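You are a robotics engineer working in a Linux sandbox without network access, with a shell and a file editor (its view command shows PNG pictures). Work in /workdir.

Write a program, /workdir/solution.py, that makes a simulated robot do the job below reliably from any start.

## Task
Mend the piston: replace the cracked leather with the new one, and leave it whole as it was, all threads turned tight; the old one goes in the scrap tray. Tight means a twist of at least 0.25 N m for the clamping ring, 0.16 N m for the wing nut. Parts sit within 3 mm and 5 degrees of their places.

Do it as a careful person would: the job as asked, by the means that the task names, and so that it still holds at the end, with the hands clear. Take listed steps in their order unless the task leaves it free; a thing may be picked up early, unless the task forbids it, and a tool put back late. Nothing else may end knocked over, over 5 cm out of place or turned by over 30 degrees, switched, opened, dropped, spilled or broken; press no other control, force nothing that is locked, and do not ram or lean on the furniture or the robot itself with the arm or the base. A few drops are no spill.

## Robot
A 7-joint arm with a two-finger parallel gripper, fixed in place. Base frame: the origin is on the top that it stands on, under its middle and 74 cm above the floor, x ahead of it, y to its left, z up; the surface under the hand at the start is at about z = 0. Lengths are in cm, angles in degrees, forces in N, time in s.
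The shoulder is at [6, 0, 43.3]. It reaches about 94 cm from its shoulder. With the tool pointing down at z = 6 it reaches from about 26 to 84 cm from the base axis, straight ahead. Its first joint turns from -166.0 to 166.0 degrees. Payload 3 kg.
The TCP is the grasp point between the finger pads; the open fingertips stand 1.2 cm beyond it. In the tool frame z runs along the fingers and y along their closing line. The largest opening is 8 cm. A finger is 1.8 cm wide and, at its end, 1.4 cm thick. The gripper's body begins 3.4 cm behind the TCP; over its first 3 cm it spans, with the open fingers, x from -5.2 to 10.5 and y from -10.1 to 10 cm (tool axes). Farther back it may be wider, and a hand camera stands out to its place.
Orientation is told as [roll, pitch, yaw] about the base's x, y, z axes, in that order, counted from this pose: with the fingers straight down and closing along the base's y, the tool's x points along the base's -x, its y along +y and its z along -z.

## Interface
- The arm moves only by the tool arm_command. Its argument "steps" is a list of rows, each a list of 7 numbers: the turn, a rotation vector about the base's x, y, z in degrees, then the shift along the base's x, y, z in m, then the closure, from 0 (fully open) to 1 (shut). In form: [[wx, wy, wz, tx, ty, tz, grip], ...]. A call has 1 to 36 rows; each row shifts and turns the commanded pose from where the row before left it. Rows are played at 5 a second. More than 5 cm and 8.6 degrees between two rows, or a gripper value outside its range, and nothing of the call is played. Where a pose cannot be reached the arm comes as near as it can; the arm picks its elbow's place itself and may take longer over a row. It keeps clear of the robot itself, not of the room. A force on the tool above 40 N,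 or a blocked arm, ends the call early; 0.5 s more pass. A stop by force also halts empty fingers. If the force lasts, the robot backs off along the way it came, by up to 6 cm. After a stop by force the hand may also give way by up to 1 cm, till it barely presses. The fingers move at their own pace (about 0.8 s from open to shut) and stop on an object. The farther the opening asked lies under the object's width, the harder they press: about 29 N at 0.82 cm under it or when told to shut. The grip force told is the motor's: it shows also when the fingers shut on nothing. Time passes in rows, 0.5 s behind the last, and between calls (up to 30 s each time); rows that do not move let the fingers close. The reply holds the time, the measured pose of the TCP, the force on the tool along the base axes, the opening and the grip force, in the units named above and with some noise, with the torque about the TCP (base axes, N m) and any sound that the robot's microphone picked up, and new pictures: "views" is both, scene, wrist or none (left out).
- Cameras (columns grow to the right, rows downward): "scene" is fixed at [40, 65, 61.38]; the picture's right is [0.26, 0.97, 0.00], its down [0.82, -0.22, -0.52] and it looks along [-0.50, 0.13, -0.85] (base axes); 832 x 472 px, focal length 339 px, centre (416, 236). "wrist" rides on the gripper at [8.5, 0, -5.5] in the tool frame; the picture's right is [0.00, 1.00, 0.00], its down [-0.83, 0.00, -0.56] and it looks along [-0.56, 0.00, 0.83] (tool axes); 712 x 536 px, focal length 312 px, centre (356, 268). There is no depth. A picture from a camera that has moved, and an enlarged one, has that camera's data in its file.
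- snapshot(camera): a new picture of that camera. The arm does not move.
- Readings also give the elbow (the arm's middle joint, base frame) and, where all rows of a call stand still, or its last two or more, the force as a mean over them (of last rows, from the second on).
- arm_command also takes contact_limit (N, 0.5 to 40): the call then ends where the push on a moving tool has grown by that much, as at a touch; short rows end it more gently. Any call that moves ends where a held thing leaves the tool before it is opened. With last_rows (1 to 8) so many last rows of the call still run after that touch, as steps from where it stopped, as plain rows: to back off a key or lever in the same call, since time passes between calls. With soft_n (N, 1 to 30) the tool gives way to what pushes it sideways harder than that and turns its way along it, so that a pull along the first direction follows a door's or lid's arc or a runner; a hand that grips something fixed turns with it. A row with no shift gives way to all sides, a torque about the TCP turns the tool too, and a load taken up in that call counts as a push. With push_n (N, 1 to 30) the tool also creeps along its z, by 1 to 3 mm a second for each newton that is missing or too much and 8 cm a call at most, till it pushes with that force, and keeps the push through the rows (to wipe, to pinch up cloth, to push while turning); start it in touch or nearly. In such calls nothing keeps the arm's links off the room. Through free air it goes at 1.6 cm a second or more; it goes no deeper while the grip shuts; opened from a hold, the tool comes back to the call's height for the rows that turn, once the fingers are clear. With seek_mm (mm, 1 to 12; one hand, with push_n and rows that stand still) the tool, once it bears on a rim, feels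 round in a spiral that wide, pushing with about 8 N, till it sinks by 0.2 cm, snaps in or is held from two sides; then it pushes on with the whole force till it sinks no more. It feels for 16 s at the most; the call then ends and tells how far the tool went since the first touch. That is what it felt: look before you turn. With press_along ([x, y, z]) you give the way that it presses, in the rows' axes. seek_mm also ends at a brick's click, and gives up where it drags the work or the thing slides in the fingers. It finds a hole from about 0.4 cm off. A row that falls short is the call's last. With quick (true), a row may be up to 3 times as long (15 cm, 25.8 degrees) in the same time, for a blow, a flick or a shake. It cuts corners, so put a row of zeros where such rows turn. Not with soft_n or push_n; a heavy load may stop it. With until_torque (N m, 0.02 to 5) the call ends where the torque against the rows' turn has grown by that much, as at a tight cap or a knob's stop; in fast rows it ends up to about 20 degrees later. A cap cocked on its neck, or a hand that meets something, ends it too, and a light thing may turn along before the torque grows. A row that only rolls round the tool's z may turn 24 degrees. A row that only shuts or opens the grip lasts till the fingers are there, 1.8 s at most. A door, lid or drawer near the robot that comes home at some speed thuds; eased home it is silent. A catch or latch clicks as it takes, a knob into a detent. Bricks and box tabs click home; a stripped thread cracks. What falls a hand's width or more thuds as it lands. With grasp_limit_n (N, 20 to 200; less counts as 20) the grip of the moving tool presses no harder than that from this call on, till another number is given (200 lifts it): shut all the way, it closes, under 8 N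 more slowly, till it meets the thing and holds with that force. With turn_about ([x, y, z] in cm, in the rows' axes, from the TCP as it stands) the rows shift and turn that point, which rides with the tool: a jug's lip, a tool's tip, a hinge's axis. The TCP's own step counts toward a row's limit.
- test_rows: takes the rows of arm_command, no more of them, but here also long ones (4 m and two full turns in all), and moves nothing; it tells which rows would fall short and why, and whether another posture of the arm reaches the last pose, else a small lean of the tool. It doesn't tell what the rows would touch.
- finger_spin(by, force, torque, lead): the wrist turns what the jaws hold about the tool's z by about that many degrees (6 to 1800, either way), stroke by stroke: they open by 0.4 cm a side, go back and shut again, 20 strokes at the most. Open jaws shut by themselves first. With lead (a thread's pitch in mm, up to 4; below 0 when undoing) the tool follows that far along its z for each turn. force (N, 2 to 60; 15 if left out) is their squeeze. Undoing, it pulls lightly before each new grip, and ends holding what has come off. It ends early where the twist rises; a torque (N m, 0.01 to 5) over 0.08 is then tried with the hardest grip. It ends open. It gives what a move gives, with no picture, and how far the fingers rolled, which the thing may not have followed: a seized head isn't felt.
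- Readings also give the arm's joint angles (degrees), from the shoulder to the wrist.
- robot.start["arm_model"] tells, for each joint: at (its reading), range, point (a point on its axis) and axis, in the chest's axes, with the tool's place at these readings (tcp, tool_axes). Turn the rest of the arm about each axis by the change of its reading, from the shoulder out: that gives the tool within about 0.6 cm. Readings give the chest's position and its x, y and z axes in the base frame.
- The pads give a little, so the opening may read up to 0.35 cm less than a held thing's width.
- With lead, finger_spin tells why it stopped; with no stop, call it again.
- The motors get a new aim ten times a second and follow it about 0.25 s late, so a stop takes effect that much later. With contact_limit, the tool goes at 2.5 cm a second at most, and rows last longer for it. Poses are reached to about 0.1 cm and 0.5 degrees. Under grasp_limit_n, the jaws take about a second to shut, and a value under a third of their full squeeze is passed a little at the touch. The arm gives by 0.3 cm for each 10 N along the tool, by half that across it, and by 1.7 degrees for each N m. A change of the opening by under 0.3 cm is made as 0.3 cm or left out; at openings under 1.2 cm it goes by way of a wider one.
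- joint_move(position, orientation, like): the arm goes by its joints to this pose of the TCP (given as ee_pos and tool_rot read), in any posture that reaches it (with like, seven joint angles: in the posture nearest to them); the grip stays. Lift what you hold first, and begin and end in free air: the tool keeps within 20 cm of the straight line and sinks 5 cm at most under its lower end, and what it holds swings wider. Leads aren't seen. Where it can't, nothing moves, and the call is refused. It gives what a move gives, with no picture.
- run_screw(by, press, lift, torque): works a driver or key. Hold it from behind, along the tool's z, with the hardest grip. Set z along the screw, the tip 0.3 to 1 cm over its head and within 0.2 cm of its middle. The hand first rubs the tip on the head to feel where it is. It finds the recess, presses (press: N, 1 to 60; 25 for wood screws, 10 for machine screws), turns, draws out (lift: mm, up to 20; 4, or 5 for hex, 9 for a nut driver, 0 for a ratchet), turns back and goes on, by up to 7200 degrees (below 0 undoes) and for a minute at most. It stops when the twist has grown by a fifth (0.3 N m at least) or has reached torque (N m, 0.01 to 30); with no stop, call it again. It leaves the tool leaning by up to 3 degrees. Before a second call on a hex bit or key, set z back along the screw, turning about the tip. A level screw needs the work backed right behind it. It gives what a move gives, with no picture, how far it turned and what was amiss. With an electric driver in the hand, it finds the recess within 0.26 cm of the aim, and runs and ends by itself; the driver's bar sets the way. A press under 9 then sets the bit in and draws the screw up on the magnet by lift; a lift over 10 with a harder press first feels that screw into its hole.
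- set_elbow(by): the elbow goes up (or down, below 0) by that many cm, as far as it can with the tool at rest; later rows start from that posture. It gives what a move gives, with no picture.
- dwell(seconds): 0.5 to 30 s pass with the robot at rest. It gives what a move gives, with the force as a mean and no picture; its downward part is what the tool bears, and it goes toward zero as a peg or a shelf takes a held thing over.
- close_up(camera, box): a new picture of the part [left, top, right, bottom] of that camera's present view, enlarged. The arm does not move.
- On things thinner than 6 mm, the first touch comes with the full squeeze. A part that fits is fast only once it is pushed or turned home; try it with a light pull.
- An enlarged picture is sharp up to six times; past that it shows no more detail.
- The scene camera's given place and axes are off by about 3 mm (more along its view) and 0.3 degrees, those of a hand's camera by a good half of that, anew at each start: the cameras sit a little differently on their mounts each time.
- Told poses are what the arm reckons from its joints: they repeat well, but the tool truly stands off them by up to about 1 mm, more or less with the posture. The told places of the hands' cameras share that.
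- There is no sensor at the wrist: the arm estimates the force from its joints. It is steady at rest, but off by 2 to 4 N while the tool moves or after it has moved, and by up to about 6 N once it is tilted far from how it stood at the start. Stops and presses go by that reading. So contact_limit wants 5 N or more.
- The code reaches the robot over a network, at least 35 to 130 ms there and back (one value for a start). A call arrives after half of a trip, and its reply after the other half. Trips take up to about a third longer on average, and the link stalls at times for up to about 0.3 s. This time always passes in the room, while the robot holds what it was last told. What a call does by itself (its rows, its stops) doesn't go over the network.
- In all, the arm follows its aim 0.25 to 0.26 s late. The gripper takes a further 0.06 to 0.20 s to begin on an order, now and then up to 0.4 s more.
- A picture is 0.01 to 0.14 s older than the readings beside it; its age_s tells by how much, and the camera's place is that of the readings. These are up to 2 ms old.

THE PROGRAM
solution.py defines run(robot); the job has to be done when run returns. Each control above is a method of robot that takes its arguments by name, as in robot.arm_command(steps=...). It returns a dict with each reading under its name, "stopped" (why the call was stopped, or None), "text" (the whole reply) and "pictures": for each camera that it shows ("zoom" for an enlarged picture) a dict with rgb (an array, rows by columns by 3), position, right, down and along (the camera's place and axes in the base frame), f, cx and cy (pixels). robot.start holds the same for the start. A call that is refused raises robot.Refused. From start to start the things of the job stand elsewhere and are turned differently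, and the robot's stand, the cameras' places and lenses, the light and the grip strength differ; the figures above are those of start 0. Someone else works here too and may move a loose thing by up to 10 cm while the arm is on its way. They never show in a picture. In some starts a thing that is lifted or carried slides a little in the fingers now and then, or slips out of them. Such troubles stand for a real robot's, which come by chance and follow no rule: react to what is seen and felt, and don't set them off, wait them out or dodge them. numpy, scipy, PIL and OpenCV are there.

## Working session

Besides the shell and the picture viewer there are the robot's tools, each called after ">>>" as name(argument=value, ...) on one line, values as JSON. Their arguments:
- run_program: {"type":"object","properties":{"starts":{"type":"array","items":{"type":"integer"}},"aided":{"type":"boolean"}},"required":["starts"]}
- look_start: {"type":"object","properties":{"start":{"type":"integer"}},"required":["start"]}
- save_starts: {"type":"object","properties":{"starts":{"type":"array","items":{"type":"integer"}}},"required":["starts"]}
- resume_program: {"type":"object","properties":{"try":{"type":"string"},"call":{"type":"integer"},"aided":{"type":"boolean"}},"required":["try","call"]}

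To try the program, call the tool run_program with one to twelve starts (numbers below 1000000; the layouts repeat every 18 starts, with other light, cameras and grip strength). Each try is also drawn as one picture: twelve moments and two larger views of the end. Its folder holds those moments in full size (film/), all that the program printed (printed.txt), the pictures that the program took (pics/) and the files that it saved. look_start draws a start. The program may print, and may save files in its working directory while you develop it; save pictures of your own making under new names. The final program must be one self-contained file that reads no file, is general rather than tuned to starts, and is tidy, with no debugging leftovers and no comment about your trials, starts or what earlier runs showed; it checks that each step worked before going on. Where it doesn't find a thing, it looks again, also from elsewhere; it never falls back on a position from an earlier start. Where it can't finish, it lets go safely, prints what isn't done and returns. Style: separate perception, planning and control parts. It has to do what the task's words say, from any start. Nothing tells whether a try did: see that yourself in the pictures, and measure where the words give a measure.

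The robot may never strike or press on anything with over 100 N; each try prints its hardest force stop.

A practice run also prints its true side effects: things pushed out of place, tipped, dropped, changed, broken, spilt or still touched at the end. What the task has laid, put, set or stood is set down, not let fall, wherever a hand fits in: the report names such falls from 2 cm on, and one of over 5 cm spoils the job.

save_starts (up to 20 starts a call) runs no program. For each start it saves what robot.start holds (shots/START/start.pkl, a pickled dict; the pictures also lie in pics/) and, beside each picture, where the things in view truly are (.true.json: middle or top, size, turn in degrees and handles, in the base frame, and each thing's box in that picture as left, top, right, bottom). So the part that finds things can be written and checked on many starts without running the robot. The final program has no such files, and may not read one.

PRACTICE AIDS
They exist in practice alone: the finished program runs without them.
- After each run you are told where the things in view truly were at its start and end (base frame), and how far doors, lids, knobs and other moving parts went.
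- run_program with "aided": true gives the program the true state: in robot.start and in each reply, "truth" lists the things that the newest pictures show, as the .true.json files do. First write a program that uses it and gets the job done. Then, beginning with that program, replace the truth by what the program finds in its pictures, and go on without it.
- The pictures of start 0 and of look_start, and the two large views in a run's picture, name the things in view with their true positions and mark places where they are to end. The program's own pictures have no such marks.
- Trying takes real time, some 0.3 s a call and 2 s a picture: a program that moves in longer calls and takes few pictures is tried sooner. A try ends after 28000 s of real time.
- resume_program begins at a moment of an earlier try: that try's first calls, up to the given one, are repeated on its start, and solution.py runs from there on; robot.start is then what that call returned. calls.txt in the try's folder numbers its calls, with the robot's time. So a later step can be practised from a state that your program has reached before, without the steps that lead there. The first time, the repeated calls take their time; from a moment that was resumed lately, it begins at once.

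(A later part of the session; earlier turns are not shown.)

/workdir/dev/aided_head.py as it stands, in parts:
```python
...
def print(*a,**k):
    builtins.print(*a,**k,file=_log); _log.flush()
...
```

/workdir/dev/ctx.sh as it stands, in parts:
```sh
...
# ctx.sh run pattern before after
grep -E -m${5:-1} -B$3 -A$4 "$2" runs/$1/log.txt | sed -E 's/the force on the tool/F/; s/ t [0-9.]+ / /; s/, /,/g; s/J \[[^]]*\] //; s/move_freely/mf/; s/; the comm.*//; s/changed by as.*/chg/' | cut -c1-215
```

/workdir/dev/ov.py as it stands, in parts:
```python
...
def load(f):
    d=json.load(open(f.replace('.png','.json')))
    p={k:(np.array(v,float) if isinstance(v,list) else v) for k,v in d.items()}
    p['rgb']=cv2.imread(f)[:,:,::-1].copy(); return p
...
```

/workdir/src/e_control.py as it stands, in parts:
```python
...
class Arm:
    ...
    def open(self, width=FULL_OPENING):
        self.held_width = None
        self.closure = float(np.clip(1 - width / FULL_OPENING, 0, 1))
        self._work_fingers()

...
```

>>> run_program(starts=[0,1,2,3], aided=true)

```text
start 0: the program ran to its end; ended at 876 s after 488 calls; force stops 0; side effects: none; picture: runs/031_start0/film.png
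truly, at the start (base frame, cm): new leather middle [28.3, 59.8, 0.9], turned -61.0 degrees; valve rubber middle [20.5, 46.0, 9.4], turned 45.0 degrees; valve weight middle [20.5, 46.0, 10.4], turned 45.0 degrees; clamping ring middle [20.5, 46.0, 7.8], turned 45.0 degrees; wing nut middle [20.5, 46.0, 13.0], turned 45.0 degrees; cracked leather middle [20.5, 46.0, 6.9], turned 45.0 degrees; pist scrap top [41.9, 75.2, 0.4], turned 83.0 degrees; leaflet middle [-11.2, 55.1, 13.3], turned 36.0 degrees
truly, at the end (base frame, cm): new leather middle [23.7, 38.3, 0.9], turned -141.0 degrees; valve rubber middle [39.9, 47.7, 0.3], turned -103.0 degrees; valve weight middle [23.5, 31.2, 0.8], turned 3.0 degrees; clamping ring middle [30.9, 23.4, 1.4], turned -142.0 degrees; wing nut middle [37.8, 38.0, 1.2], turned 140.0 degrees; pist scrap top [41.9, 75.2, 0.4], turned 83.0 degrees; parts rest middle [3.5, 24.7, 1.1], turned 45.0 degrees; leaflet middle [-11.5, 55.2, 13.3], turned 37.0 degrees; scrap tray middle [41.9, 75.2, 1.3], turned 83.0 degrees
wing nut [17.5, -7.9, 1.2] t0 -> t0 err 0.2 35 calls
valve weight [8.7, -8.2, 2.0] t90 -> t0 err 0.2 41 calls
valve rubber [19.6, 1.8, 0.3] t180 -> t180 err 0.2 19 calls
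clamping ring [8.4, -1.3, 1.4] t180 -> t0 err 0.2 65 calls
racked leather [16.8, -20.0, 0.9] t180 -> t0 err 0.2 41 calls
new leather [3.4, -7.6, 0.9] t0 -> t0 err 0.2 21 calls

start 1: the program ran to its end; ended at 1117 s after 593 calls; force stops 0; side effects: none; picture: runs/031_start1/film.png
truly, at the start (base frame, cm): new leather middle [70.6, 5.1, 0.9], turned -84.0 degrees; valve rubber middle [57.0, 13.0, 9.4], turned 0.0 degrees; valve weight middle [57.0, 13.0, 10.4], turned 0.0 degrees; clamping ring middle [57.0, 13.0, 7.8], turned 0.0 degrees; wing nut middle [57.0, 13.0, 13.0], turned 0.0 degrees; cracked leather middle [57.0, 13.0, 6.9], turned 0.0 degrees; pist scrap top [82.3, 13.6, 0.4], turned 104.0 degrees; leaflet middle [23.5, 42.8, 13.3], turned 0.0 degrees
truly, at the end (base frame, cm): new leather middle [62.8, -13.2, 0.9], turned -128.0 degrees; valve rubber middle [66.1, 26.6, 0.3], turned 72.0 degrees; valve weight middle [63.1, -3.7, 0.8], turned 23.0 degrees; clamping ring middle [42.1, -3.1, 1.4], turned -116.0 degrees; wing nut middle [52.5, -3.6, 1.2], turned 7.0 degrees; cracked leather middle [49.0, -15.2, 0.9], turned 166.0 degrees
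wing nut [-1.3, -6.8, 1.2] t0 -> t0 err 0.0 90 calls
valve weight [-1.0, -7.4, 0.8] t0 -> t0 err 0.0 43 calls
valve rubber [6.5, 4.2, 1.0] t16 -> t0 err 0.1 44 calls
clamping ring [-4.9, -11.9, 1.4] t180 -> t0 err 0.1 63 calls
racked leather [2.5, -7.4, 0.9] t180 -> t0 err 0.0 41 calls
new leather [1.3, -13.6, 0.9] t180 -> t0 err 0.1 42 calls

start 2: the program ran to its end; ended at 1051 s after 566 calls; force stops 0; side effects: none; picture: runs/031_start2/film.png
truly, at the start (base frame, cm): new leather middle [59.8, 31.0, 0.9], turned 36.0 degrees; valve rubber middle [42.0, 23.0, 9.4], turned 0.0 degrees; valve weight middle [42.0, 23.0, 10.4], turned 0.0 degrees; clamping ring middle [42.0, 23.0, 7.8], turned 0.0 degrees; wing nut middle [42.0, 23.0, 13.0], turned 0.0 degrees; cracked leather middle [42.0, 23.0, 6.9], turned 0.0 degrees; pist scrap top [69.3, 10.7, 0.4], turned 98.0 degrees; scrap tray middle [69.3, 10.7, 1.3], turned 98.0 degrees
truly, at the end (base frame, cm): new leather middle [50.5, 38.1, 0.9], turned -91.0 degrees; valve rubber middle [50.6, 22.7, 0.3], turned -42.0 degrees; valve weight middle [42.2, 4.8, 0.8], turned 18.0 degrees; clamping ring middle [48.8, -5.8, 1.4], turned 27.0 degrees; wing nut middle [54.0, 11.0, 1.2], turned -14.0 degrees; cracked leather middle [34.4, 9.0, 0.9], turned -127.0 degrees; pist scrap top [69.3, 10.7, 0.4], turned 98.0 degrees; pump barrel middle [72.0, 56.0, 11.0], turned 0.0 degrees; leaflet middle [18.9, 48.3, 13.3], turned 10.0 degrees; scrap tray middle [69.3, 10.7, 1.3], turned 98.0 degrees; parts rest middle [15.0, 20.0, 1.1], turned 0.0 degrees
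wing nut [4.5, -5.8, 1.2] t0 -> t0 err 0.1 89 calls
valve weight [-2.6, -6.9, 0.8] t0 -> t0 err 0.1 40 calls
valve rubber [8.4, -0.4, 0.3] t180 -> t180 err 0.2 19 calls
clamping ring [0.3, -8.4, 1.4] t180 -> t0 err 0.1 63 calls
racked leather [-2.7, -16.2, 1.6] t164 -> t0 err 0.1 41 calls
new leather [-1.6, -8.4, 0.9] t180 -> t0 err 0.1 43 calls

start 3: the program ran to its end; ended at 1186 s after 690 calls; force stops 0; side effects: pist worn was dropped, not set down; picture: runs/031_start3/film.png
truly, at the start (base frame, cm): new leather middle [55.6, 25.4, 0.9], turned -133.0 degrees; valve rubber middle [47.0, 23.0, 9.4], turned 0.0 degrees; valve weight middle [47.0, 23.0, 10.4], turned 0.0 degrees; clamping ring middle [47.0, 23.0, 7.8], turned 0.0 degrees; wing nut middle [47.0, 23.0, 13.0], turned 0.0 degrees; cracked leather middle [47.0, 23.0, 6.9], turned 0.0 degrees; pist scrap top [85.3, 24.5, 0.4], turned -14.0 degrees; leaflet middle [27.6, 48.3, 13.3], turned -4.0 degrees; parts rest middle [20.0, 20.0, 1.1], turned 0.0 degrees
truly, at the end (base frame, cm): new leather middle [32.4, 12.0, 0.9], turned -92.0 degrees; valve rubber middle [44.2, 14.2, 0.3], turned -44.0 degrees; valve weight middle [47.5, 17.6, 1.3], turned 0.0 degrees; clamping ring middle [52.1, 3.8, 1.4], turned 0.0 degrees; wing nut middle [59.0, 10.9, 1.2], turned 6.0 degrees; cracked leather middle [9.3, 10.1, 0.9], turned 49.0 degrees; pist scrap top [85.3, 24.5, 0.4], turned -14.0 degrees; parts rest middle [20.0, 20.0, 1.1], turned 0.0 degrees; leaflet middle [27.6, 48.3, 13.3], turned -4.0 degrees
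wing nut [2.9, -5.6, 1.3] t0 -> t0 err 0.1 90 calls
valve weight [0.6, -5.4, 1.4] t18 -> FAILED the hand cannot get at the valve weight 134 calls
valve rubber [-2.7, -8.8, 0.4] t0 -> t0 err 0.1 19 calls
clamping ring [5.2, -19.2, 1.5] t0 -> t0 err 0.1 19 calls
racked leather [-37.6, -12.9, 1.0] t0 -> FAILED the cracked leather is not to be seen 131 calls
new leather [-14.5, -11.0, 1.0] t0 -> t0 err 0.1 19 calls
```

```bash
cd /workdir && for s in 0 1 2 3; do echo "== $s"; grep -E "DROP wing|SEE locate_astray wing|SETBACK|RESULT wing" runs/031_start$s/log.txt | sed -E "s/\{'name.*//; s/, /,/g" | awk '!/RESULT/{if(!d)print} /RESULT/{d=1}' | cut -c1-170; done; grep -c . runs/031_start0/log.txt; grep -n "set_right" runs/031_start0/log.txt | grep -v "rise\|open\|grip\|lower" | sed -E 's/ t [0-9.]+ / /; s/, /,/g; s/move_freely<travel<set_right//; s/held.*//' | cut -c1-150
```

```text
== 0
DROP wing nut 4.9 
  SEE locate_astray wing nut q 0.47 at [37.57,38.0,-0.04] yaw 141 lean 0.0 err [-0.23,-0.0,-0.04] true tilt 0 yaw 140.0 pic 121 6.7s
  SEE locate_astray wing nut q 0.29 at [24.86,48.49,4.1] yaw -95 lean 88.1 err [-14.13,10.6,2.94] true tilt 0 yaw 140.0 pic 128 6.6s
  SEE locate_astray wing nut q 0.28 at [16.86,43.09,2.46] yaw -12 lean 180.0 err [-20.94,5.09,0.06] true tilt 0 yaw 140.0 pic 135 6.5s
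== 1
DROP wing nut 7.0 
  SEE locate_astray wing nut q 0.45 at [55.72,6.16,0.03] yaw -179 lean 0.0 err [0.02,-0.04,0.03] true tilt 0 yaw 0.0 pic 119 6.7s
  SEE locate_astray wing nut q 0.32 at [52.94,12.91,0.31] yaw -96 lean 59.6 err [-3.79,6.82,-0.28] true tilt 0 yaw 0.0 pic 127 6.5s
  SEE locate_astray wing nut q 0.27 at [61.96,13.09,1.55] yaw -35 lean 103.7 err [5.6,5.93,0.07] true tilt 0 yaw 0.0 pic 134 6.2s
  SEE locate_astray wing nut q 0.48 at [52.48,-3.62,0.04] yaw 8 lean 0.0 err [-0.02,-0.02,0.04] true tilt 0 yaw 7.0 pic 156 6.5s
  SEE locate_astray wing nut q 0.49 at [52.47,-3.58,0.07] yaw 9 lean 0.0 err [-0.03,0.02,0.07] true tilt 0 yaw 7.0 pic 175 6.3s
  SEE locate_astray wing nut q 0.34 at [52.24,13.55,0.48] yaw 38 lean 102.6 err [0.48,16.24,-0.98] true tilt 0 yaw 7.0 pic 183 7.0s
  SEE locate_astray wing nut q 0.21 at [61.44,13.13,-0.04] yaw 47 lean 0.0 err [8.94,16.73,-0.04] true tilt 0 yaw 7.0 pic 190 7.4s
== 2
DROP wing nut 7.4 
  SEE locate_astray wing nut q 0.46 at [46.85,17.31,-0.0] yaw 2 lean 0.0 err [0.15,0.01,-0.0] true tilt 0 yaw 2.0 pic 119 6.5s
  SEE locate_astray wing nut q 0.26 at [36.6,24.14,0.73] yaw 106 lean 86.1 err [-8.95,7.17,-0.39] true tilt 0 yaw 2.0 pic 126 6.7s
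  SEE locate_astray wing nut q 0.32 at [46.27,23.11,0.13] yaw 83 lean 47.0 err [0.43,5.66,-0.25] true tilt 0 yaw 2.0 pic 133 6.4s
  SEE locate_astray wing nut q 0.46 at [54.13,11.05,0.01] yaw 166 lean 0.0 err [0.13,0.05,0.01] true tilt 0 yaw -14.0 pic 154 6.7s
  SEE locate_astray wing nut q 0.46 at [54.15,11.03,0.01] yaw 166 lean 0.0 err [0.15,0.03,0.01] true tilt 0 yaw -14.0 pic 173 6.2s
  SEE locate_astray wing nut q 0.31 at [46.3,23.08,0.25] yaw 84 lean 47.6 err [-6.82,11.99,-0.14] true tilt 0 yaw -14.0 pic 179 6.2s
  SEE locate_astray wing nut q 0.30 at [38.1,23.11,0.26] yaw -97 lean 60.8 err [-16.94,12.26,-0.35] true tilt 0 yaw -14.0 pic 187 7.3s
== 3
DROP wing nut 6.4 
  SEE locate_astray wing nut q 0.48 at [49.7,17.36,-0.06] yaw 1 lean 0.0 err [-0.1,-0.04,-0.06] true tilt 0 yaw 1.0 pic 121 6.5s
  SEE locate_astray wing nut q 0.30 at [42.6,23.05,0.56] yaw -84 lean 47.3 err [-8.08,5.55,0.17] true tilt 0 yaw 1.0 pic 128 6.8s
  SEE locate_astray wing nut q 0.31 at [52.63,23.39,2.39] yaw 11 lean 180.0 err [2.83,5.99,-0.01] true tilt 0 yaw 1.0 pic 135 6.6s
  SEE locate_astray wing nut q 0.49 at [58.88,10.93,-0.08] yaw 8 lean 0.0 err [-0.12,0.03,-0.08] true tilt 0 yaw 6.0 pic 157 6.8s
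  SEE locate_astray wing nut q 0.48 at [58.9,10.92,-0.01] yaw -172 lean 0.0 err [-0.1,0.02,-0.01] true tilt 0 yaw 6.0 pic 176 6.2s
  SEE locate_astray wing nut q 0.32 at [42.0,22.76,1.22] yaw 142 lean 104.0 err [-16.29,12.79,-0.27] true tilt 0 yaw 6.0 pic 183 6.5s
  SEE locate_astray wing nut q 0.30 at [52.64,23.45,2.4] yaw -167 lean 180.0 err [-6.36,12.55,0.0] true tilt 0 yaw 6.0 pic 190 6.9s
477
175:181  [28.97,37.74,7.96] [0.0,0.1,15.5] F [-0.8,-0.8,-1.5] Mz -0.09 w 4.16 J [76,32,-10,141,37,9,15] 
176:182  [23.46,31.0,8.04] [1.4,84.9,-46.7] F [0.5,-0.2,0.5] Mz -0.33 w 4.16 J [28,50,0,134,76,84,-4] 
177:183  [23.34,30.91,8.01] [1.0,84.8,-47.2] F [0.5,-0.1,0.6] Mz -0.29 w 4.16 J [28,50,0,134,76,84,-4] 
339:348  [28.52,44.5,11.05] [0.0,-24.0,175.9] F [-1.2,0.6,-2.1] Mz -0.13 w 4.94 J [31,36,26,127,10,33,-131] 
340:349  [30.77,23.52,11.07] [2.2,85.1,11.3] F [-1.6,2.4,-2.0] Mz 0.03 w 4.94 J [59,62,-29,103,37,115,-10] 
341:350  [30.77,23.46,7.98] [-3.2,85.1,6.1] F [-1.4,2.0,-2.0] Mz -0.13 w 4.94 J [57,66,-27,100,38,113,-9] 
361:370  [29.52,23.29,8.02] [0.1,0.0,12.8] F [0.6,-0.2,-1.7] Mz -0.17 w 4.91 J [76,30,-15,151,88,7,-37] 
362:371  [31.61,25.34,8.03] [0.1,0.0,12.8] F [-0.6,-0.6,-1.2] Mz -0.04 w 4.91 J [77,31,-18,148,78,9,-28] 
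363:372  [32.17,24.74,7.93] [0.0,0.1,9.4] F [0.7,0.3,-1.4] Mz -0.03 w 4.91 J [77,31,-18,148,78,10,-26] 
364:373  [30.89,23.38,7.95] [-1.9,85.1,7.8] F [-1.3,2.6,-1.8] Mz 0.15 w 4.91 J [51,63,-21,100,34,110,-6] 
365:374  [30.8,23.36,8.0] [-2.0,85.0,7.1] F [-1.4,2.0,-1.6] Mz 0.09 w 4.91 J [51,63,-21,101,34,110,-6] 
422:433  [36.75,25.84,8.03] [-0.1,-24.1,158.8] F [-0.8,1.4,-0.3] Mz -0.14 w 5.62 J [13,32,20,141,21,25,-147] 
423:434  [41.37,29.39,8.0] [-1.7,85.3,19.2] F [-2.6,3.1,0.0] Mz 0.07 w 5.59 J [51,86,-32,54,38,135,-4] 
424:435  [41.39,29.41,8.01] [-1.2,85.1,19.6] F [-2.5,3.4,0.3] Mz 0.11 w 5.59 J [51,86,-32,55,38,135,-4] 
```

```bash
cd /workdir && cat dev/show.py; python3 dev/show.py 'runs/031_start[13]/cap_*astray_nut*' 'runs/031_start3/cap_2[0-2]*astray_weight*'
```

```text
import sys; sys.path.insert(0,'/workdir/dev')
from lib import *
fs=[f for g in sys.argv[1:] for f in sorted(glob.glob(g))]
ims=[]
for f in fs:
    d=hk(f); im=d['p'].rgb.copy() if d['name']=='scrap tray' else draw(d['p'],d['shape'],d['pose'])
    ims.append(lab(im,f.split('/')[-2][:3]+' '+f.split('/')[-1][4:-4]+f" q{d['q']:.2f}"))
sheet(ims,'/workdir/pics/show.png',cols=min(len(ims),3 if len(ims)<10 else 4),w=712 if len(ims)<3 else 520 if len(ims)<10 else 420)
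```

View /workdir/pics/show.png

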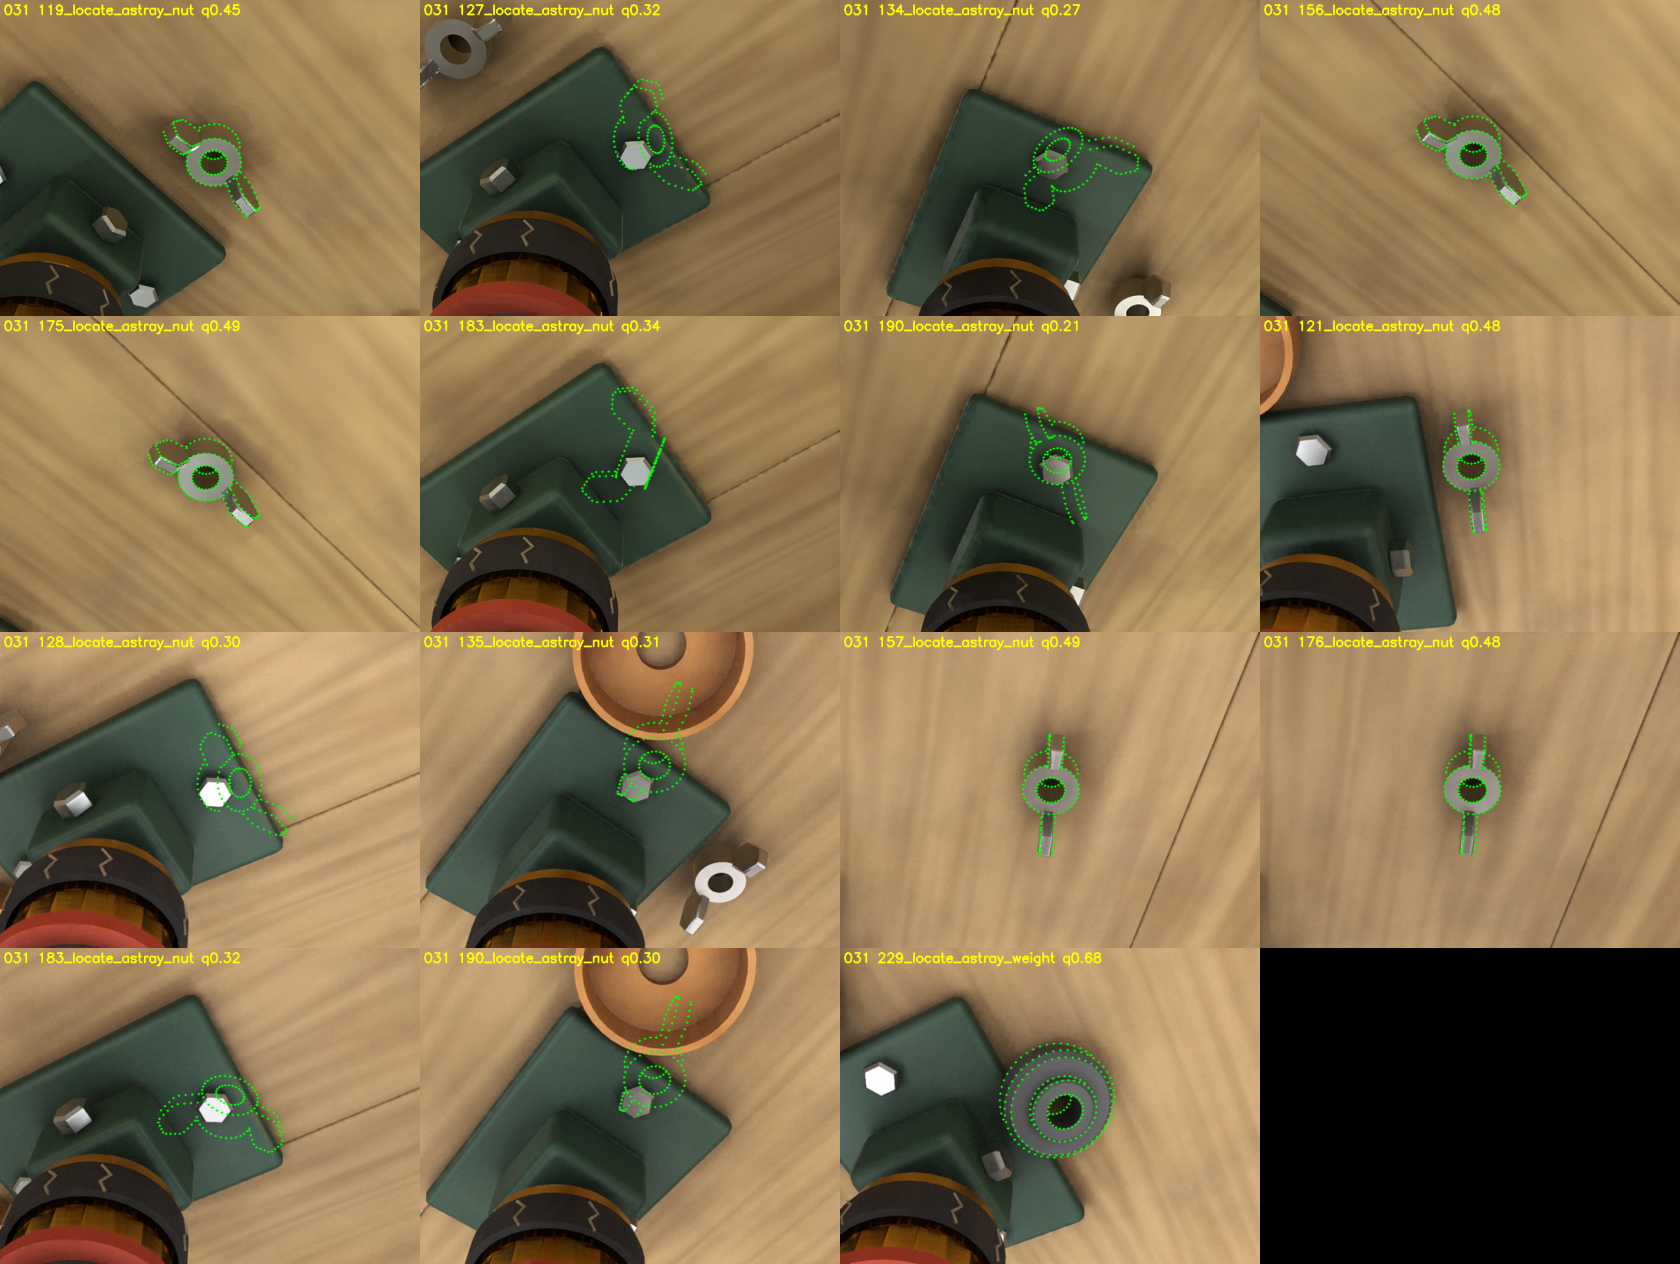

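```bash
cd /workdir && python3 - <<'E'
import pickle,glob
last=None
for f in sorted(glob.glob('runs/031_start0/cap_*')):
    t=pickle.load(open(f,'rb'))['truth'].get('leaflet')
    if t!=last: print(f,t); last=t
E
grep -n "leaflet" runs/031_start0/log.txt | cut -c1-200 | head
```

```text
runs/031_start0/cap_000_locate_piston.pkl {'name': 'leaflet', 'centre': [-11.2, 55.1, 13.3], 'size': [42.0, 19.3, 26.5], 'yaw': 36.0, 'tilt': 0, 'foot_top_z': [0.0, 26.5]}
runs/031_start0/cap_488_locate_astray_new.pkl {'name': 'leaflet', 'centre': [-11.5, 55.2, 13.3], 'size': [42.0, 19.3, 26.5], 'yaw': 37.0, 'tilt': 0, 'foot_top_z': [0.0, 26.5]}
```

```bash
cd /workdir && sed -n '/RESULT racked/,$p' runs/031_start0/log.txt | sed -E 's/ t [0-9.]+ / /; s/, /,/g; s/move_freely/mf/; s/held.*//' | cut -c1-165; ls runs/031_start0/cap_4*
```

```text
RESULT racked leather [16.8,-20.0,0.9] t180 t0 err 0.2
448 open<pick_up<<module> [43.77,30.18,16.48] [0.0,-0.3,-159.5] F [0.1,-0.4,1.5] Mz -0.07 w 7.49 J [61,21,-19,139,19,22,-176]   
449 mf<travel<pick_up [27.8,59.64,16.75] [-0.1,39.8,125.7] F [0.5,0.6,0.8] Mz 0.02 w 7.49 J [114,67,-51,80,17,76,-59]   
450 mf<travel<pick_up [27.86,59.73,5.82] [0.1,39.9,125.8] F [0.5,0.7,1.6] Mz 0.23 w 7.49 J [108,78,-45,71,19,72,-55]   
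  SEE locate new leather q 0.80 at [28.14,59.67,0.0] yaw 0 lean 0.0 err [-0.16,-0.13,-0.05] true tilt 0 yaw -61.0 pic 451 0.0s
452 mf<pick_up<<module> [27.96,59.92,4.81] [0.1,39.9,125.8] F [1.8,0.6,0.8] Mz 0.13 w 7.49 J [107,80,-45,69,19,72,-54]   
453 lower<reach_down<pick_up [27.97,59.94,2.24] [0.1,39.9,125.8] F [1.5,1.4,0.1] Mz 0.0 w 7.49 J [106,83,-45,66,21,72,-54]   
454 lower<reach_down<pick_up [27.96,59.92,1.79] [0.1,39.9,125.8] F [1.3,1.2,0.5] Mz -0.04 w 7.49 J [106,84,-44,65,21,72,-53]   
455 grip<close_on<pick_up [27.96,59.93,1.79] [0.1,39.8,125.8] F [1.5,1.2,0.5] Mz -0.04 w 5.67 J [106,84,-44,65,21,72,-53] 
456 rise<pick_up<<module> [27.96,59.9,5.23] [0.1,39.9,125.9] F [-0.4,0.8,0.6] Mz 0.04 w 5.67 J [108,79,-45,70,19,72,-55] 
457 mf<travel<<module> [27.94,59.92,19.75] [0.1,39.9,125.9] F [1.2,0.7,1.4] Mz 0.02 w 5.67 J [114,65,-52,80,16,79,-60] 
458 mf<travel<<module> [20.45,46.19,19.84] [-0.1,39.9,53.5] F [-1.3,2.6,-0.2] Mz 0.19 w 5.67 J [119,52,-58,106,43,93,-14] 
459 mf<travel<<module> [20.51,46.18,16.36] [-0.1,39.9,53.5] F [-2.0,3.2,0.7] Mz 0.24 w 5.67 J [117,56,-56,105,46,91,-16] 
460 mf<drop<<module> [23.52,40.22,17.31] [-0.1,40.2,53.5] F [-0.8,3.5,-0.9] Mz 0.27 w 5.67 J [119,52,-59,115,43,88,-22] 
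  !!MOVED new leather [23.4 40.  16.4] -> [23.7 38.2  0.9] tilt 0
461 open<release<drop [23.52,40.22,17.29] [-0.2,40.3,53.5] F [-0.5,3.4,-0.9] Mz 0.25 w 6.89 J [119,52,-59,115,43,88,-22]    heard: thud
462 drop<<module><_run_code [23.52,40.22,17.29] [-0.2,40.3,53.5] F [-0.6,3.2,-0.9] Mz 0.27 w 6.89 J [119,52,-59,115,43,88,-22]   
463 open<drop<<module> [23.52,40.22,17.28] [-0.2,40.3,53.5] F [-0.5,3.3,-0.9] Mz 0.26 w 7.98 J [119,52,-59,115,43,88,-22]   
464 mf<travel<view [23.59,40.17,37.98] [0.0,39.8,53.5] F [-1.4,2.4,-0.4] Mz 0.03 w 7.98 J [133,35,-80,111,28,106,-15]   
465 mf<travel<view [20.4,45.96,37.97] [-0.1,20.1,72.6] F [0.2,0.9,0.5] Mz -0.02 w 7.98 J [151,28,-86,118,24,82,-20]   
466 mf<travel<view [20.33,45.96,37.97] [0.0,20.1,72.5] F [0.0,0.9,0.4] Mz 0.02 w 7.98 J [151,28,-86,118,24,82,-20]   
DROP new leather 6.6 {'name': 'new leather','centre': [23.7,38.3,0.9],'size': [5.8,5.7,1.7],'yaw': -141.0,'tilt': 0,'foot_top_z': [0.0,1.7]}
468 mf<travel<_attempt [20.27,45.88,37.94] [0.0,20.1,72.5] F [-0.1,1.1,0.5] Mz 0.01 w 7.98 J [152,28,-86,118,24,82,-20]   
  ELBOW rot: [-0.1,20.3,72.4] | contact_force: [-0.7,1.4,-0.7] | moment: [0.02,-0.09,0.01] | gripper_width: 7.98 | grasp_force: 0.0 | joint angles: [72.8,3.5,0.0,119
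469 unwind<_attempt<rec [20.23,45.84,37.93] [-0.1,20.3,72.4] F [-0.7,1.4,-0.7] Mz 0.01 w 7.98 J [73,4,0,119,0,77,0]   
STEP recover new leather
470 open<search<recover [20.23,45.84,37.91] [-0.1,20.3,72.4] F [-0.9,1.4,-0.7] Mz 0.02 w 7.98 J [73,4,0,119,0,77,0]   
471 mf<travel<view [20.93,47.84,37.95] [0.0,19.9,72.4] F [-1.1,0.4,-0.7] Mz 0.11 w 7.98 J [73,7,0,115,0,78,0]   
472 mf<travel<view [20.94,47.87,38.06] [0.0,19.8,72.9] F [-1.1,0.9,-0.6] Mz 0.1 w 7.98 J [72,7,0,115,0,78,0]   
474 mf<travel<view [5.56,58.95,38.04] [0.1,20.0,90.6] F [0.2,0.3,1.3] Mz 0.08 w 7.98 J [82,22,10,93,-3,85,2]   
475 mf<travel<view [5.56,58.94,38.03] [0.2,19.9,90.5] F [0.3,0.2,1.2] Mz 0.07 w 7.98 J [82,22,10,93,-3,85,2]   
477 mf<travel<view [25.58,62.97,37.98] [0.0,19.9,72.7] F [-1.1,0.8,0.2] Mz 0.08 w 7.98 J [70,37,4,70,-2,93,1]   
478 mf<travel<view [25.58,62.97,37.96] [-0.1,19.9,72.7] F [-1.2,0.8,0.2] Mz 0.06 w 7.98 J [70,37,4,70,-2,93,1]   
480 mf<travel<view [40.05,41.86,38.0] [0.4,19.9,51.0] F [-1.0,1.4,0.4] Mz 0.06 w 7.98 J [54,13,-4,106,1,80,-1]   
481 mf<travel<view [40.06,41.87,38.0] [-0.4,20.2,50.7] F [-0.9,1.6,0.7] Mz 0.06 w 7.98 J [55,13,-4,106,0,81,0]   
483 mf<travel<look_closely [22.12,35.43,37.98] [0.0,0.0,56.0] F [0.7,-0.6,-0.4] Mz -0.02 w 7.98 J [64,-24,2,152,1,52,9]   
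484 mf<travel<look_closely [22.13,35.46,16.42] [0.1,0.2,56.0] F [-0.3,-0.4,1.7] Mz 0.0 w 7.98 J [62,10,3,157,-2,13,11]   
486 mf<travel<look_closely [26.76,37.62,16.42] [0.1,-0.1,175.9] F [-0.6,-0.1,0.1] Mz -0.1 w 7.98 J [34,16,23,149,-21,17,-100]   
487 mf<travel<look_closely [26.78,37.74,16.56] [0.1,-0.1,175.7] F [-0.3,-0.2,0.7] Mz -0.09 w 7.98 J [34,16,23,149,-20,17,-100]   
  SEE locate_astray new leather q 0.78 at [23.56,38.21,-0.01] yaw 0 lean 0.0 err [-0.14,-0.09,-0.06] true tilt 0 yaw -141.0 pic 488 5.1s
RESULT new leather [3.4,-7.6,0.9] t0 t0 err 0.2
runs/031_start0/cap_425_locate_astray_cracked.pkl
runs/031_start0/cap_447_locate_astray_cracked.pkl
runs/031_start0/cap_451_locate_new.pkl
runs/031_start0/cap_488_locate_astray_new.pkl
```

```bash
cd /workdir; ls; wc -l src/*.py; cat build.sh; cat src/a_head.py src/b_perception.py
```

```text
build.sh
data
dev
log.txt
pics
runs
shots
solution.py
src
start0
   88 src/a_head.py
  305 src/b_perception.py
  206 src/c_parts.py
  255 src/d_planning.py
  182 src/e_control.py
  602 src/f_job.py
 1638 total
#!/bin/bash
cd /workdir; cat src/[a-z]_*.py > solution.py
[ "$1" = final ] || cat dev/hook.py >> solution.py
python3 -c "import solution" && wc -l solution.py
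"""Mends the pump piston: strips it, scraps the cracked leather and rebuilds it on the new one.

Lengths are in cm, angles in degrees, forces in N and twists in N m. The tool's orientation is a
heading (about the vertical) and a tilt (the hand's body leans toward the heading).
"""
import contextlib
import copy
import itertools
import math
from dataclasses import dataclass, replace

import cv2
import numpy as np
from scipy import ndimage
from scipy.optimize import least_squares
from scipy.spatial.transform import Rotation

UP = np.array([0.0, 0.0, 1.0])
FINGERS_DOWN = np.diag([-1.0, 1.0, -1.0])
FULL_OPENING = 8.0


def turn(vector):
    """The rotation matrix of a rotation vector in degrees."""
    return Rotation.from_rotvec(vector, degrees=True).as_matrix()


def tool_axes(heading, tilt):
    return turn(heading * UP) @ turn([0.0, tilt, 0.0]) @ FINGERS_DOWN


def direction(heading):
    return turn(heading * UP)[:, 0]


def azimuth(vector):
    return math.degrees(math.atan2(vector[1], vector[0]))


def wrapped(angle, period=360):
    return (angle + period / 2) % period - period / 2


def at_height(point, z):
    return np.array([point[0], point[1], z], float)


def apart(a, b):
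    """The distance between two points as seen from above."""
    return math.hypot(a[0] - b[0], a[1] - b[1])


def grid(*axes):
    return np.stack(np.meshgrid(*axes, indexing="ij"), -1).astype(float)


def span(reach, step):
    count = round(reach / step)
    return np.arange(-count, count + 1) * step


@dataclass(frozen=True)
class Pose:
    position: np.ndarray
    axes: np.ndarray

    @staticmethod
    def upright(position, yaw=0.0):
        return Pose(np.array(position, float), turn(yaw * UP))

    @property
    def yaw(self):
        return azimuth(self.axes[:, 0])

    @property
    def lean(self):
        return math.degrees(math.acos(np.clip(self.axes[2, 2], -1.0, 1.0)))

    def outward(self, points):
        return points @ self.axes.T + self.position

    def inward(self, points):
        return (points - self.position) @ self.axes

    def nudged(self, change):
        """This pose after a shift (first three numbers) and a turn (last three)."""
        return Pose(self.position + change[:3], turn(change[3:]) @ self.axes)


# ----------------------------------------------------------------------------------------------
# Perception
# ----------------------------------------------------------------------------------------------

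# A colour is (log red/green, log blue/green, log green), counted from that of the table's wood.
# Each class is one or more boxes of such values, given by their lowest and highest corners.
WOOD = ((-0.07, -0.14, -1.2), (0.08, 0.10, 0.7))
WARM = ((-0.08, -0.50, -1.5), (0.45, 0.19, 0.8))
GREY = ((-0.32, 0.17, -1.2), (-0.09, 0.50, 1.2))
DARK_GREY = ((-0.36, 0.20, -1.3), (-0.10, 0.55, -0.15))
BLACK = ((-0.34, 0.18, -2.6), (-0.08, 0.55, -0.6))
RED = ((0.32, -0.08, -1.5), (0.90, 0.36, -0.2))
TAN = ((0.08, -0.40, -1.0), (0.36, -0.04, 0.3))
GLARE = ((-0.32, -0.22, 0.25), (-0.12, 0.40, 1.2))
BRASS = ((-0.20, -1.20, -2.2), (0.28, -0.22, 1.1)) + GLARE
GREEN = ((-0.80, 0.00, -1.6), (-0.36, 0.42, -0.1))
BLUE = ((-1.00, 0.55, -1.5), (-0.28, 1.10, 0.4))
WOOD_FROM_WHITE = np.array([0.20, -0.32])
EDGE_WEIGHTS = np.array([2.0, 2.0, 1.0], np.float32)
NO_SHIFT = np.zeros((1, 3))


def likeness(colours, boxes):
    """1 for colours inside the class, falling to 0 just outside it."""
    outside = [(np.maximum(low - colours, colours - high) / (0.06, 0.06, 0.25)).max(-1)
               for low, high in np.reshape(boxes, (-1, 2, 3))]
    return np.clip(1.0 - np.min(outside, 0), 0.0, 1.0)


class Picture:
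    """A picture of the hand camera, with the tool's pose at that moment."""

    def __init__(self, shot, tool, opening, mount, wood=None):
        self.focal, self.centre = shot["f"], np.array([shot["cx"], shot["cy"]]) - 0.5
        self.tool = tool
        self.mount = mount
        axes = np.column_stack([shot["right"], shot["down"], shot["along"]])
        self._camera_in_tool = Pose(tool.inward(np.array(shot["position"])), tool.axes.T @ axes)
        level = np.log(cv2.GaussianBlur(shot["rgb"].astype(np.float32), (0, 0), 0.8) + 6.0)
        red, green, blue = np.moveaxis(level, -1, 0)
        self.colour = np.stack([red - green, blue - green, green], -1)
        self.open_view = self._beside_hand(opening)
        self.wood = self._wood_colour(wood)
        self.colour -= self.wood
        self._blurred = {}

    def camera(self, mount=None):
        """The camera's pose; the mount is the shift and turn by which it sits off its told place."""
        local = self._camera_in_tool.nudged(self.mount if mount is None else mount)
        return Pose(self.tool.outward(local.position), self.tool.axes @ local.axes)

    def project(self, points, mount=None):
        local = self.camera(mount).inward(points)
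        return self.centre + self.focal * local[..., :2] / np.maximum(local[..., 2:], 0.1)

    def on_plane(self, pixels, z):
        camera = self.camera()
        flat = (np.asarray(pixels, float) - self.centre) / self.focal
        rays = np.concatenate([flat, np.ones_like(flat[..., :1])], -1) @ camera.axes.T
        return camera.position + rays * (z - camera.position[2]) / np.minimum(rays[..., 2:], -0.05)

    def scale(self, point):
        """Pixels to the cm at a point."""
        return self.focal / max(self.camera().inward(point)[2], 3.0)

    def shows(self, pixels):
        return self.sample(self.open_view, pixels, border=cv2.BORDER_CONSTANT) > 0.99

    def hull(self, points):
        """True where the picture shows the space that the points enclose."""
        mask = np.zeros(self.colour.shape[:2], np.uint8)
        return cv2.fillConvexPoly(mask, cv2.convexHull(self.project(points).astype(np.int32)), 1) > 0

    def without(self, points):
        """This picture with the space that the points enclose counted as hidden."""
        other = copy.copy(self)
        other.open_view = self.open_view * ~self.hull(points)
        return other

    def edge_image(self, blur):
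        blur = max(round(blur * 2) / 2, 0.5)
        if blur not in self._blurred:
            self._blurred[blur] = cv2.GaussianBlur(self.colour * EDGE_WEIGHTS, (0, 0), blur)
        return self._blurred[blur]

    @staticmethod
    def sample(image, pixels, border=cv2.BORDER_REPLICATE):
        flat = np.clip(pixels, -9.0, 9999.0).astype(np.float32).reshape(-1, 2)
        padded = np.pad(flat, ((0, 1024 - len(flat) % 1024), (0, 0))).reshape(-1, 1024, 2)
        values = cv2.remap(image, padded, None, cv2.INTER_LINEAR, borderMode=border)
        return values.reshape(-1, *image.shape[2:])[:len(flat)].reshape(*pixels.shape[:-1], *image.shape[2:])

    def _beside_hand(self, opening):
        """1 where neither a finger nor the palm is in the picture."""
        inner = opening / 2 - 0.05
        finger = np.array([(x, inner + out, z) for x in (-1.1, 1.1)
                           for out, z in ((0.0, 1.35), (1.7, 1.35), (0.0, -4.0), (3.3, -4.0))])
        palm = grid([-2.0, 1.7], [-9.0, 9.0], [-3.3, -5.0]).reshape(-1, 3)
        hand = [self.hull(self.tool.outward(corners)) for corners in (finger, finger * (1, -1, 1), palm)]
        return (~np.any(hand, 0)).astype(np.float32)

    def _wood_colour(self, known):
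        """The table's colour: the commonest one near that known, or near what the white fingers suggest."""
        pixels = self.colour[::4, ::4].reshape(-1, 3)
        seen = self.open_view[::4, ::4].ravel() > 0
        if known is None:
            finger = self.colour[470:500, np.r_[60:100, 612:652]].reshape(-1, 3)
            known = np.median(finger, 0) + (*WOOD_FROM_WHITE, -0.2)
        wood = np.array(known)
        for reach in (0.09, 0.06, 0.04):
            near = seen & (np.abs(pixels[:, :2] - wood[:2]) < (reach, 1.4 * reach)).all(1)
            if near.mean() < 0.03:
                break
            wood = np.median(pixels[near], 0)
        return wood


class Shape:
    """A thing as the camera sees it: its edges, its coloured faces and the solid that hides them.

    A body is a profile of (radius, height) corners. It is swept round the z axis, or, where a
    thickness is given, it stands as two flat wings in the x-z plane. A face is points and their colour.
    """

    CELL = 0.02

    def __init__(self, bodies, faces):
        self.bodies, self.faces = bodies, faces
        edges = [self._wing_edges(*body) if body[1] else self._rims(body[0]) for body in bodies]
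        self.points, self.tangents = (np.concatenate(parts) for parts in zip(*edges))
        self.radius, self.height = np.concatenate([profile for profile, _ in bodies]).max(0)
        self.colour = faces[0][1] if faces else None
        self.middle = UP * (self.points[:, 2].min() + self.height) / 2
        self.winged = any(thickness for _, thickness in bodies)
        self._sections = [self._section(profile) for profile, _ in bodies]

    def raised(self, height):
        return Shape([([(r, z + height) for r, z in profile], thickness) for profile, thickness in self.bodies],
                     [(points + height * UP, colour) for points, colour in self.faces])

    def surrounded(self, colour):
        """This shape, lying on a surface of that colour."""
        return Shape(self.bodies, self.faces + [band(self.radius + 0.8, 0.0, colour)])

    def all_round(self, marks):
        """This shape with faces on its underside and its flanks too, and with the marks that tell top from bottom."""
        faces = [*self.faces, *marks]
        for profile, thickness in self.bodies:
            if thickness:
                inner = (np.array(profile) + np.mean(profile, 0)) / 2
                faces += [(np.array([(side * r, face * thickness, z) for r, z in inner for side in (-1, 1)]), self.colour)
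                          for face in (-0.5, 0.5)]
            else:
                bore, widest = profile[0][0], max(profile)[0]
                flank = np.mean([z for r, z in profile if r > widest - 0.1])
                faces += [band((bore + widest) / 2, 0.0, self.colour), band(widest, flank, self.colour)]
        return Shape(self.bodies, faces)

    def __add__(self, other):
        return Shape(self.bodies + other.bodies, self.faces + other.faces)

    def hides(self, points, eye):
        """Which of the points the solid hides from the eye (both in the shape's frame)."""
        rays = eye - points
        rays /= np.linalg.norm(rays, axis=1, keepdims=True)
        probes = points[:, None] + rays[:, None] * np.geomspace(0.1, 8.0, 40)[:, None]
        hidden = np.zeros(len(points), bool)
        for (_, thickness), section in zip(self.bodies, self._sections):
            radius = np.abs(probes[..., 0]) if thickness else np.hypot(probes[..., 0], probes[..., 1])
            row = np.clip(probes[..., 2] / self.CELL, 0, section.shape[0] - 1).astype(int)
            column = np.clip(radius / self.CELL, 0, section.shape[1] - 1).astype(int)
            inside = section[row, column]
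            hidden |= (inside & (np.abs(probes[..., 1]) < thickness / 2) if thickness else inside).any(1)
        return hidden

    def _section(self, profile):
        corners = np.round(np.array(profile) / self.CELL).astype(np.int32)
        section = np.zeros(corners.max(0)[::-1] + 3, np.uint8)
        cv2.fillPoly(section, [corners], 1)
        return ndimage.binary_erosion(section)

    @staticmethod
    def circle(radius, z, count):
        angle = (np.arange(count) + 0.5) * 2 * np.pi / count
        cos, sin, zero = np.cos(angle), np.sin(angle), np.zeros(count)
        return np.stack([radius * cos, radius * sin, zero + z], 1), np.stack([-sin, cos, zero], 1)

    def _rims(self, profile):
        circles = [self.circle(r, z, round(16 + 16 * r)) for r, z in profile if r > 0]
        return tuple(np.concatenate(parts) for parts in zip(*circles))

    @staticmethod
    def _wing_edges(profile, thickness):
        points, tangents = [], []
        for (a, b), side, face in itertools.product(zip(profile, profile[1:]), (-1, 1), (-0.5, 0.5)):
            start, end = (np.array([side * r, face * thickness, z]) for r, z in (a, b))
            points += [start + (end - start) * share for share in (0.125, 0.375, 0.625, 0.875)]
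            tangents += [(end - start) / np.linalg.norm(end - start)] * 4
        return np.array(points), np.array(tangents)


def band(radius, z, colour):
    """A face that goes round the z axis."""
    return Shape.circle(radius, z, 24)[0], colour


def outline(picture, shape, pose):
    """The shape's edge points that face the camera, and the edges' normals in the picture."""
    seen = ~shape.hides(shape.points, pose.inward(picture.camera().position))
    points, tangents = shape.points[seen], shape.tangents[seen]
    along = picture.project(pose.outward(points + 0.01 * tangents)) - picture.project(pose.outward(points))
    along /= np.linalg.norm(along, axis=1, keepdims=True) + 1e-9
    return points, along[:, ::-1] * (1, -1)


def colour_match(picture, shape, pose, shifts=NO_SHIFT):
    """For each shift of the pose, how well the shape's faces have their colours (0 to 1)."""
    eye, shares = pose.inward(picture.camera().position), []
    for points, colour in shape.faces:
        points = points[~shape.hides(points, eye)]
        if len(points) > 3:
            pixels = picture.project(pose.outward(points) + shifts[:, None])
            shown = picture.shows(pixels)
            alike = likeness(picture.sample(picture.colour, pixels), colour) * shown
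            shares.append(alike.sum(1) / np.maximum(shown.sum(1), 0.6 * len(points)))
    return np.mean(shares, 0) if shares else np.zeros(len(shifts))


def edge_match(picture, shape, pose, shifts, tolerance):
    """For each shift of the pose, how well the picture has edges where the shape has (0 to 1)."""
    points, normals = outline(picture, shape, pose)
    reach = max(tolerance * picture.scale(pose.outward(shape.middle)), 1.0)
    image = picture.edge_image(0.5 * reach)
    pixels = picture.project(pose.outward(points) + shifts[:, None])
    step = np.linalg.norm(picture.sample(image, pixels + reach * normals)
                          - picture.sample(image, pixels - reach * normals), axis=-1)
    shown = picture.shows(pixels)
    return (step / (step + 0.25) * shown).sum(1) / np.maximum(shown.sum(1), 0.6 * len(points))


def best_pose(pictures, shape, poses, shifts, tolerance):
    """The best of the poses, each tried with each shift."""
    shifts = shifts.reshape(-1, 3)
    scores = np.array([sum(edge_match(picture, shape, pose, shifts, tolerance)
                           + 0.3 * colour_match(picture, shape, pose, shifts) for picture in pictures) for pose in poses])
    pose, shift = np.unravel_index(scores.argmax(), scores.shape)
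    return Pose(poses[pose].position + shifts[shift], poses[pose].axes)


def nearby_edges(picture, shape, pose, reach):
    """Pairs the shape's edge points with the picture's edges within reach (cm) of them.

    Gives the points, their normals, the pixels found and the share of points that found one.
    """
    points, normals = outline(picture, shape, pose)
    pixels = picture.project(pose.outward(points))
    shown = picture.shows(pixels)
    points, normals, pixels = points[shown], normals[shown], pixels[shown]
    scale = picture.scale(pose.outward(shape.middle))
    offsets = span(max(reach * scale, 1.0) + 1.0, 0.5)
    line = picture.sample(picture.edge_image(0.015 * scale),
                          pixels[:, None] + offsets[:, None] * normals[:, None])
    slope = np.linalg.norm(line[:, 2:] - line[:, :-2], axis=-1)
    peak = (slope[:, 1:-1] > slope[:, :-2]) & (slope[:, 1:-1] >= slope[:, 2:]) & (slope[:, 1:-1] > 0.025)
    offsets = offsets[2:-2]
    merit = peak * np.sqrt(slope[:, 1:-1]) * (1.0 - 0.5 * (offsets / offsets[-1]) ** 2)
    found = peak.any(1)
    pixels = pixels + offsets[merit.argmax(1), None] * normals
    return points[found], normals[found], pixels[found], found.sum() / max(len(found), 0.5 * len(shown), 1)


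def solve(pairings, pose, freedom, mount_freedom=np.zeros(6)):
    """The pose and the camera mount that best lay paired edge points on their pixels.

    The freedoms tell how far each of the six numbers is likely to be off; 0 keeps one as it is.
    """
    spread = np.concatenate([freedom, mount_freedom])
    free = spread > 0
    mount = pairings[0][0].mount

    def unpack(values):
        change = np.zeros(12)
        change[free] = values * spread[free]
        return pose.nudged(change[:6]), mount + change[6:]

    def misses(values, robust):
        moved, moved_mount = unpack(values)
        gaps = np.concatenate([((picture.project(moved.outward(points), moved_mount) - pixels) * normals).sum(1)
                               / picture.scale(pose.outward(points.mean(0))) / 0.025
                               for picture, (points, normals, pixels, _) in pairings])
        return np.concatenate([0.5 * (np.sign(gaps) * np.sqrt(np.log1p(gaps ** 2)) if robust else gaps), values])

    values = np.zeros(free.sum())
    for robust in (False, True):
        values = least_squares(misses, values, args=(robust,), max_nfev=12).x
    return unpack(values)


def refine(pictures, shape, pose, freedom):
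    for reach in (0.13, 0.08, 0.05):
        pairings = [(picture, nearby_edges(picture, shape, pose, reach)) for picture in pictures]
        if all(len(edges[0]) > 10 for _, edges in pairings):
            pose = solve(pairings, pose, freedom)[0]
    return pose
```

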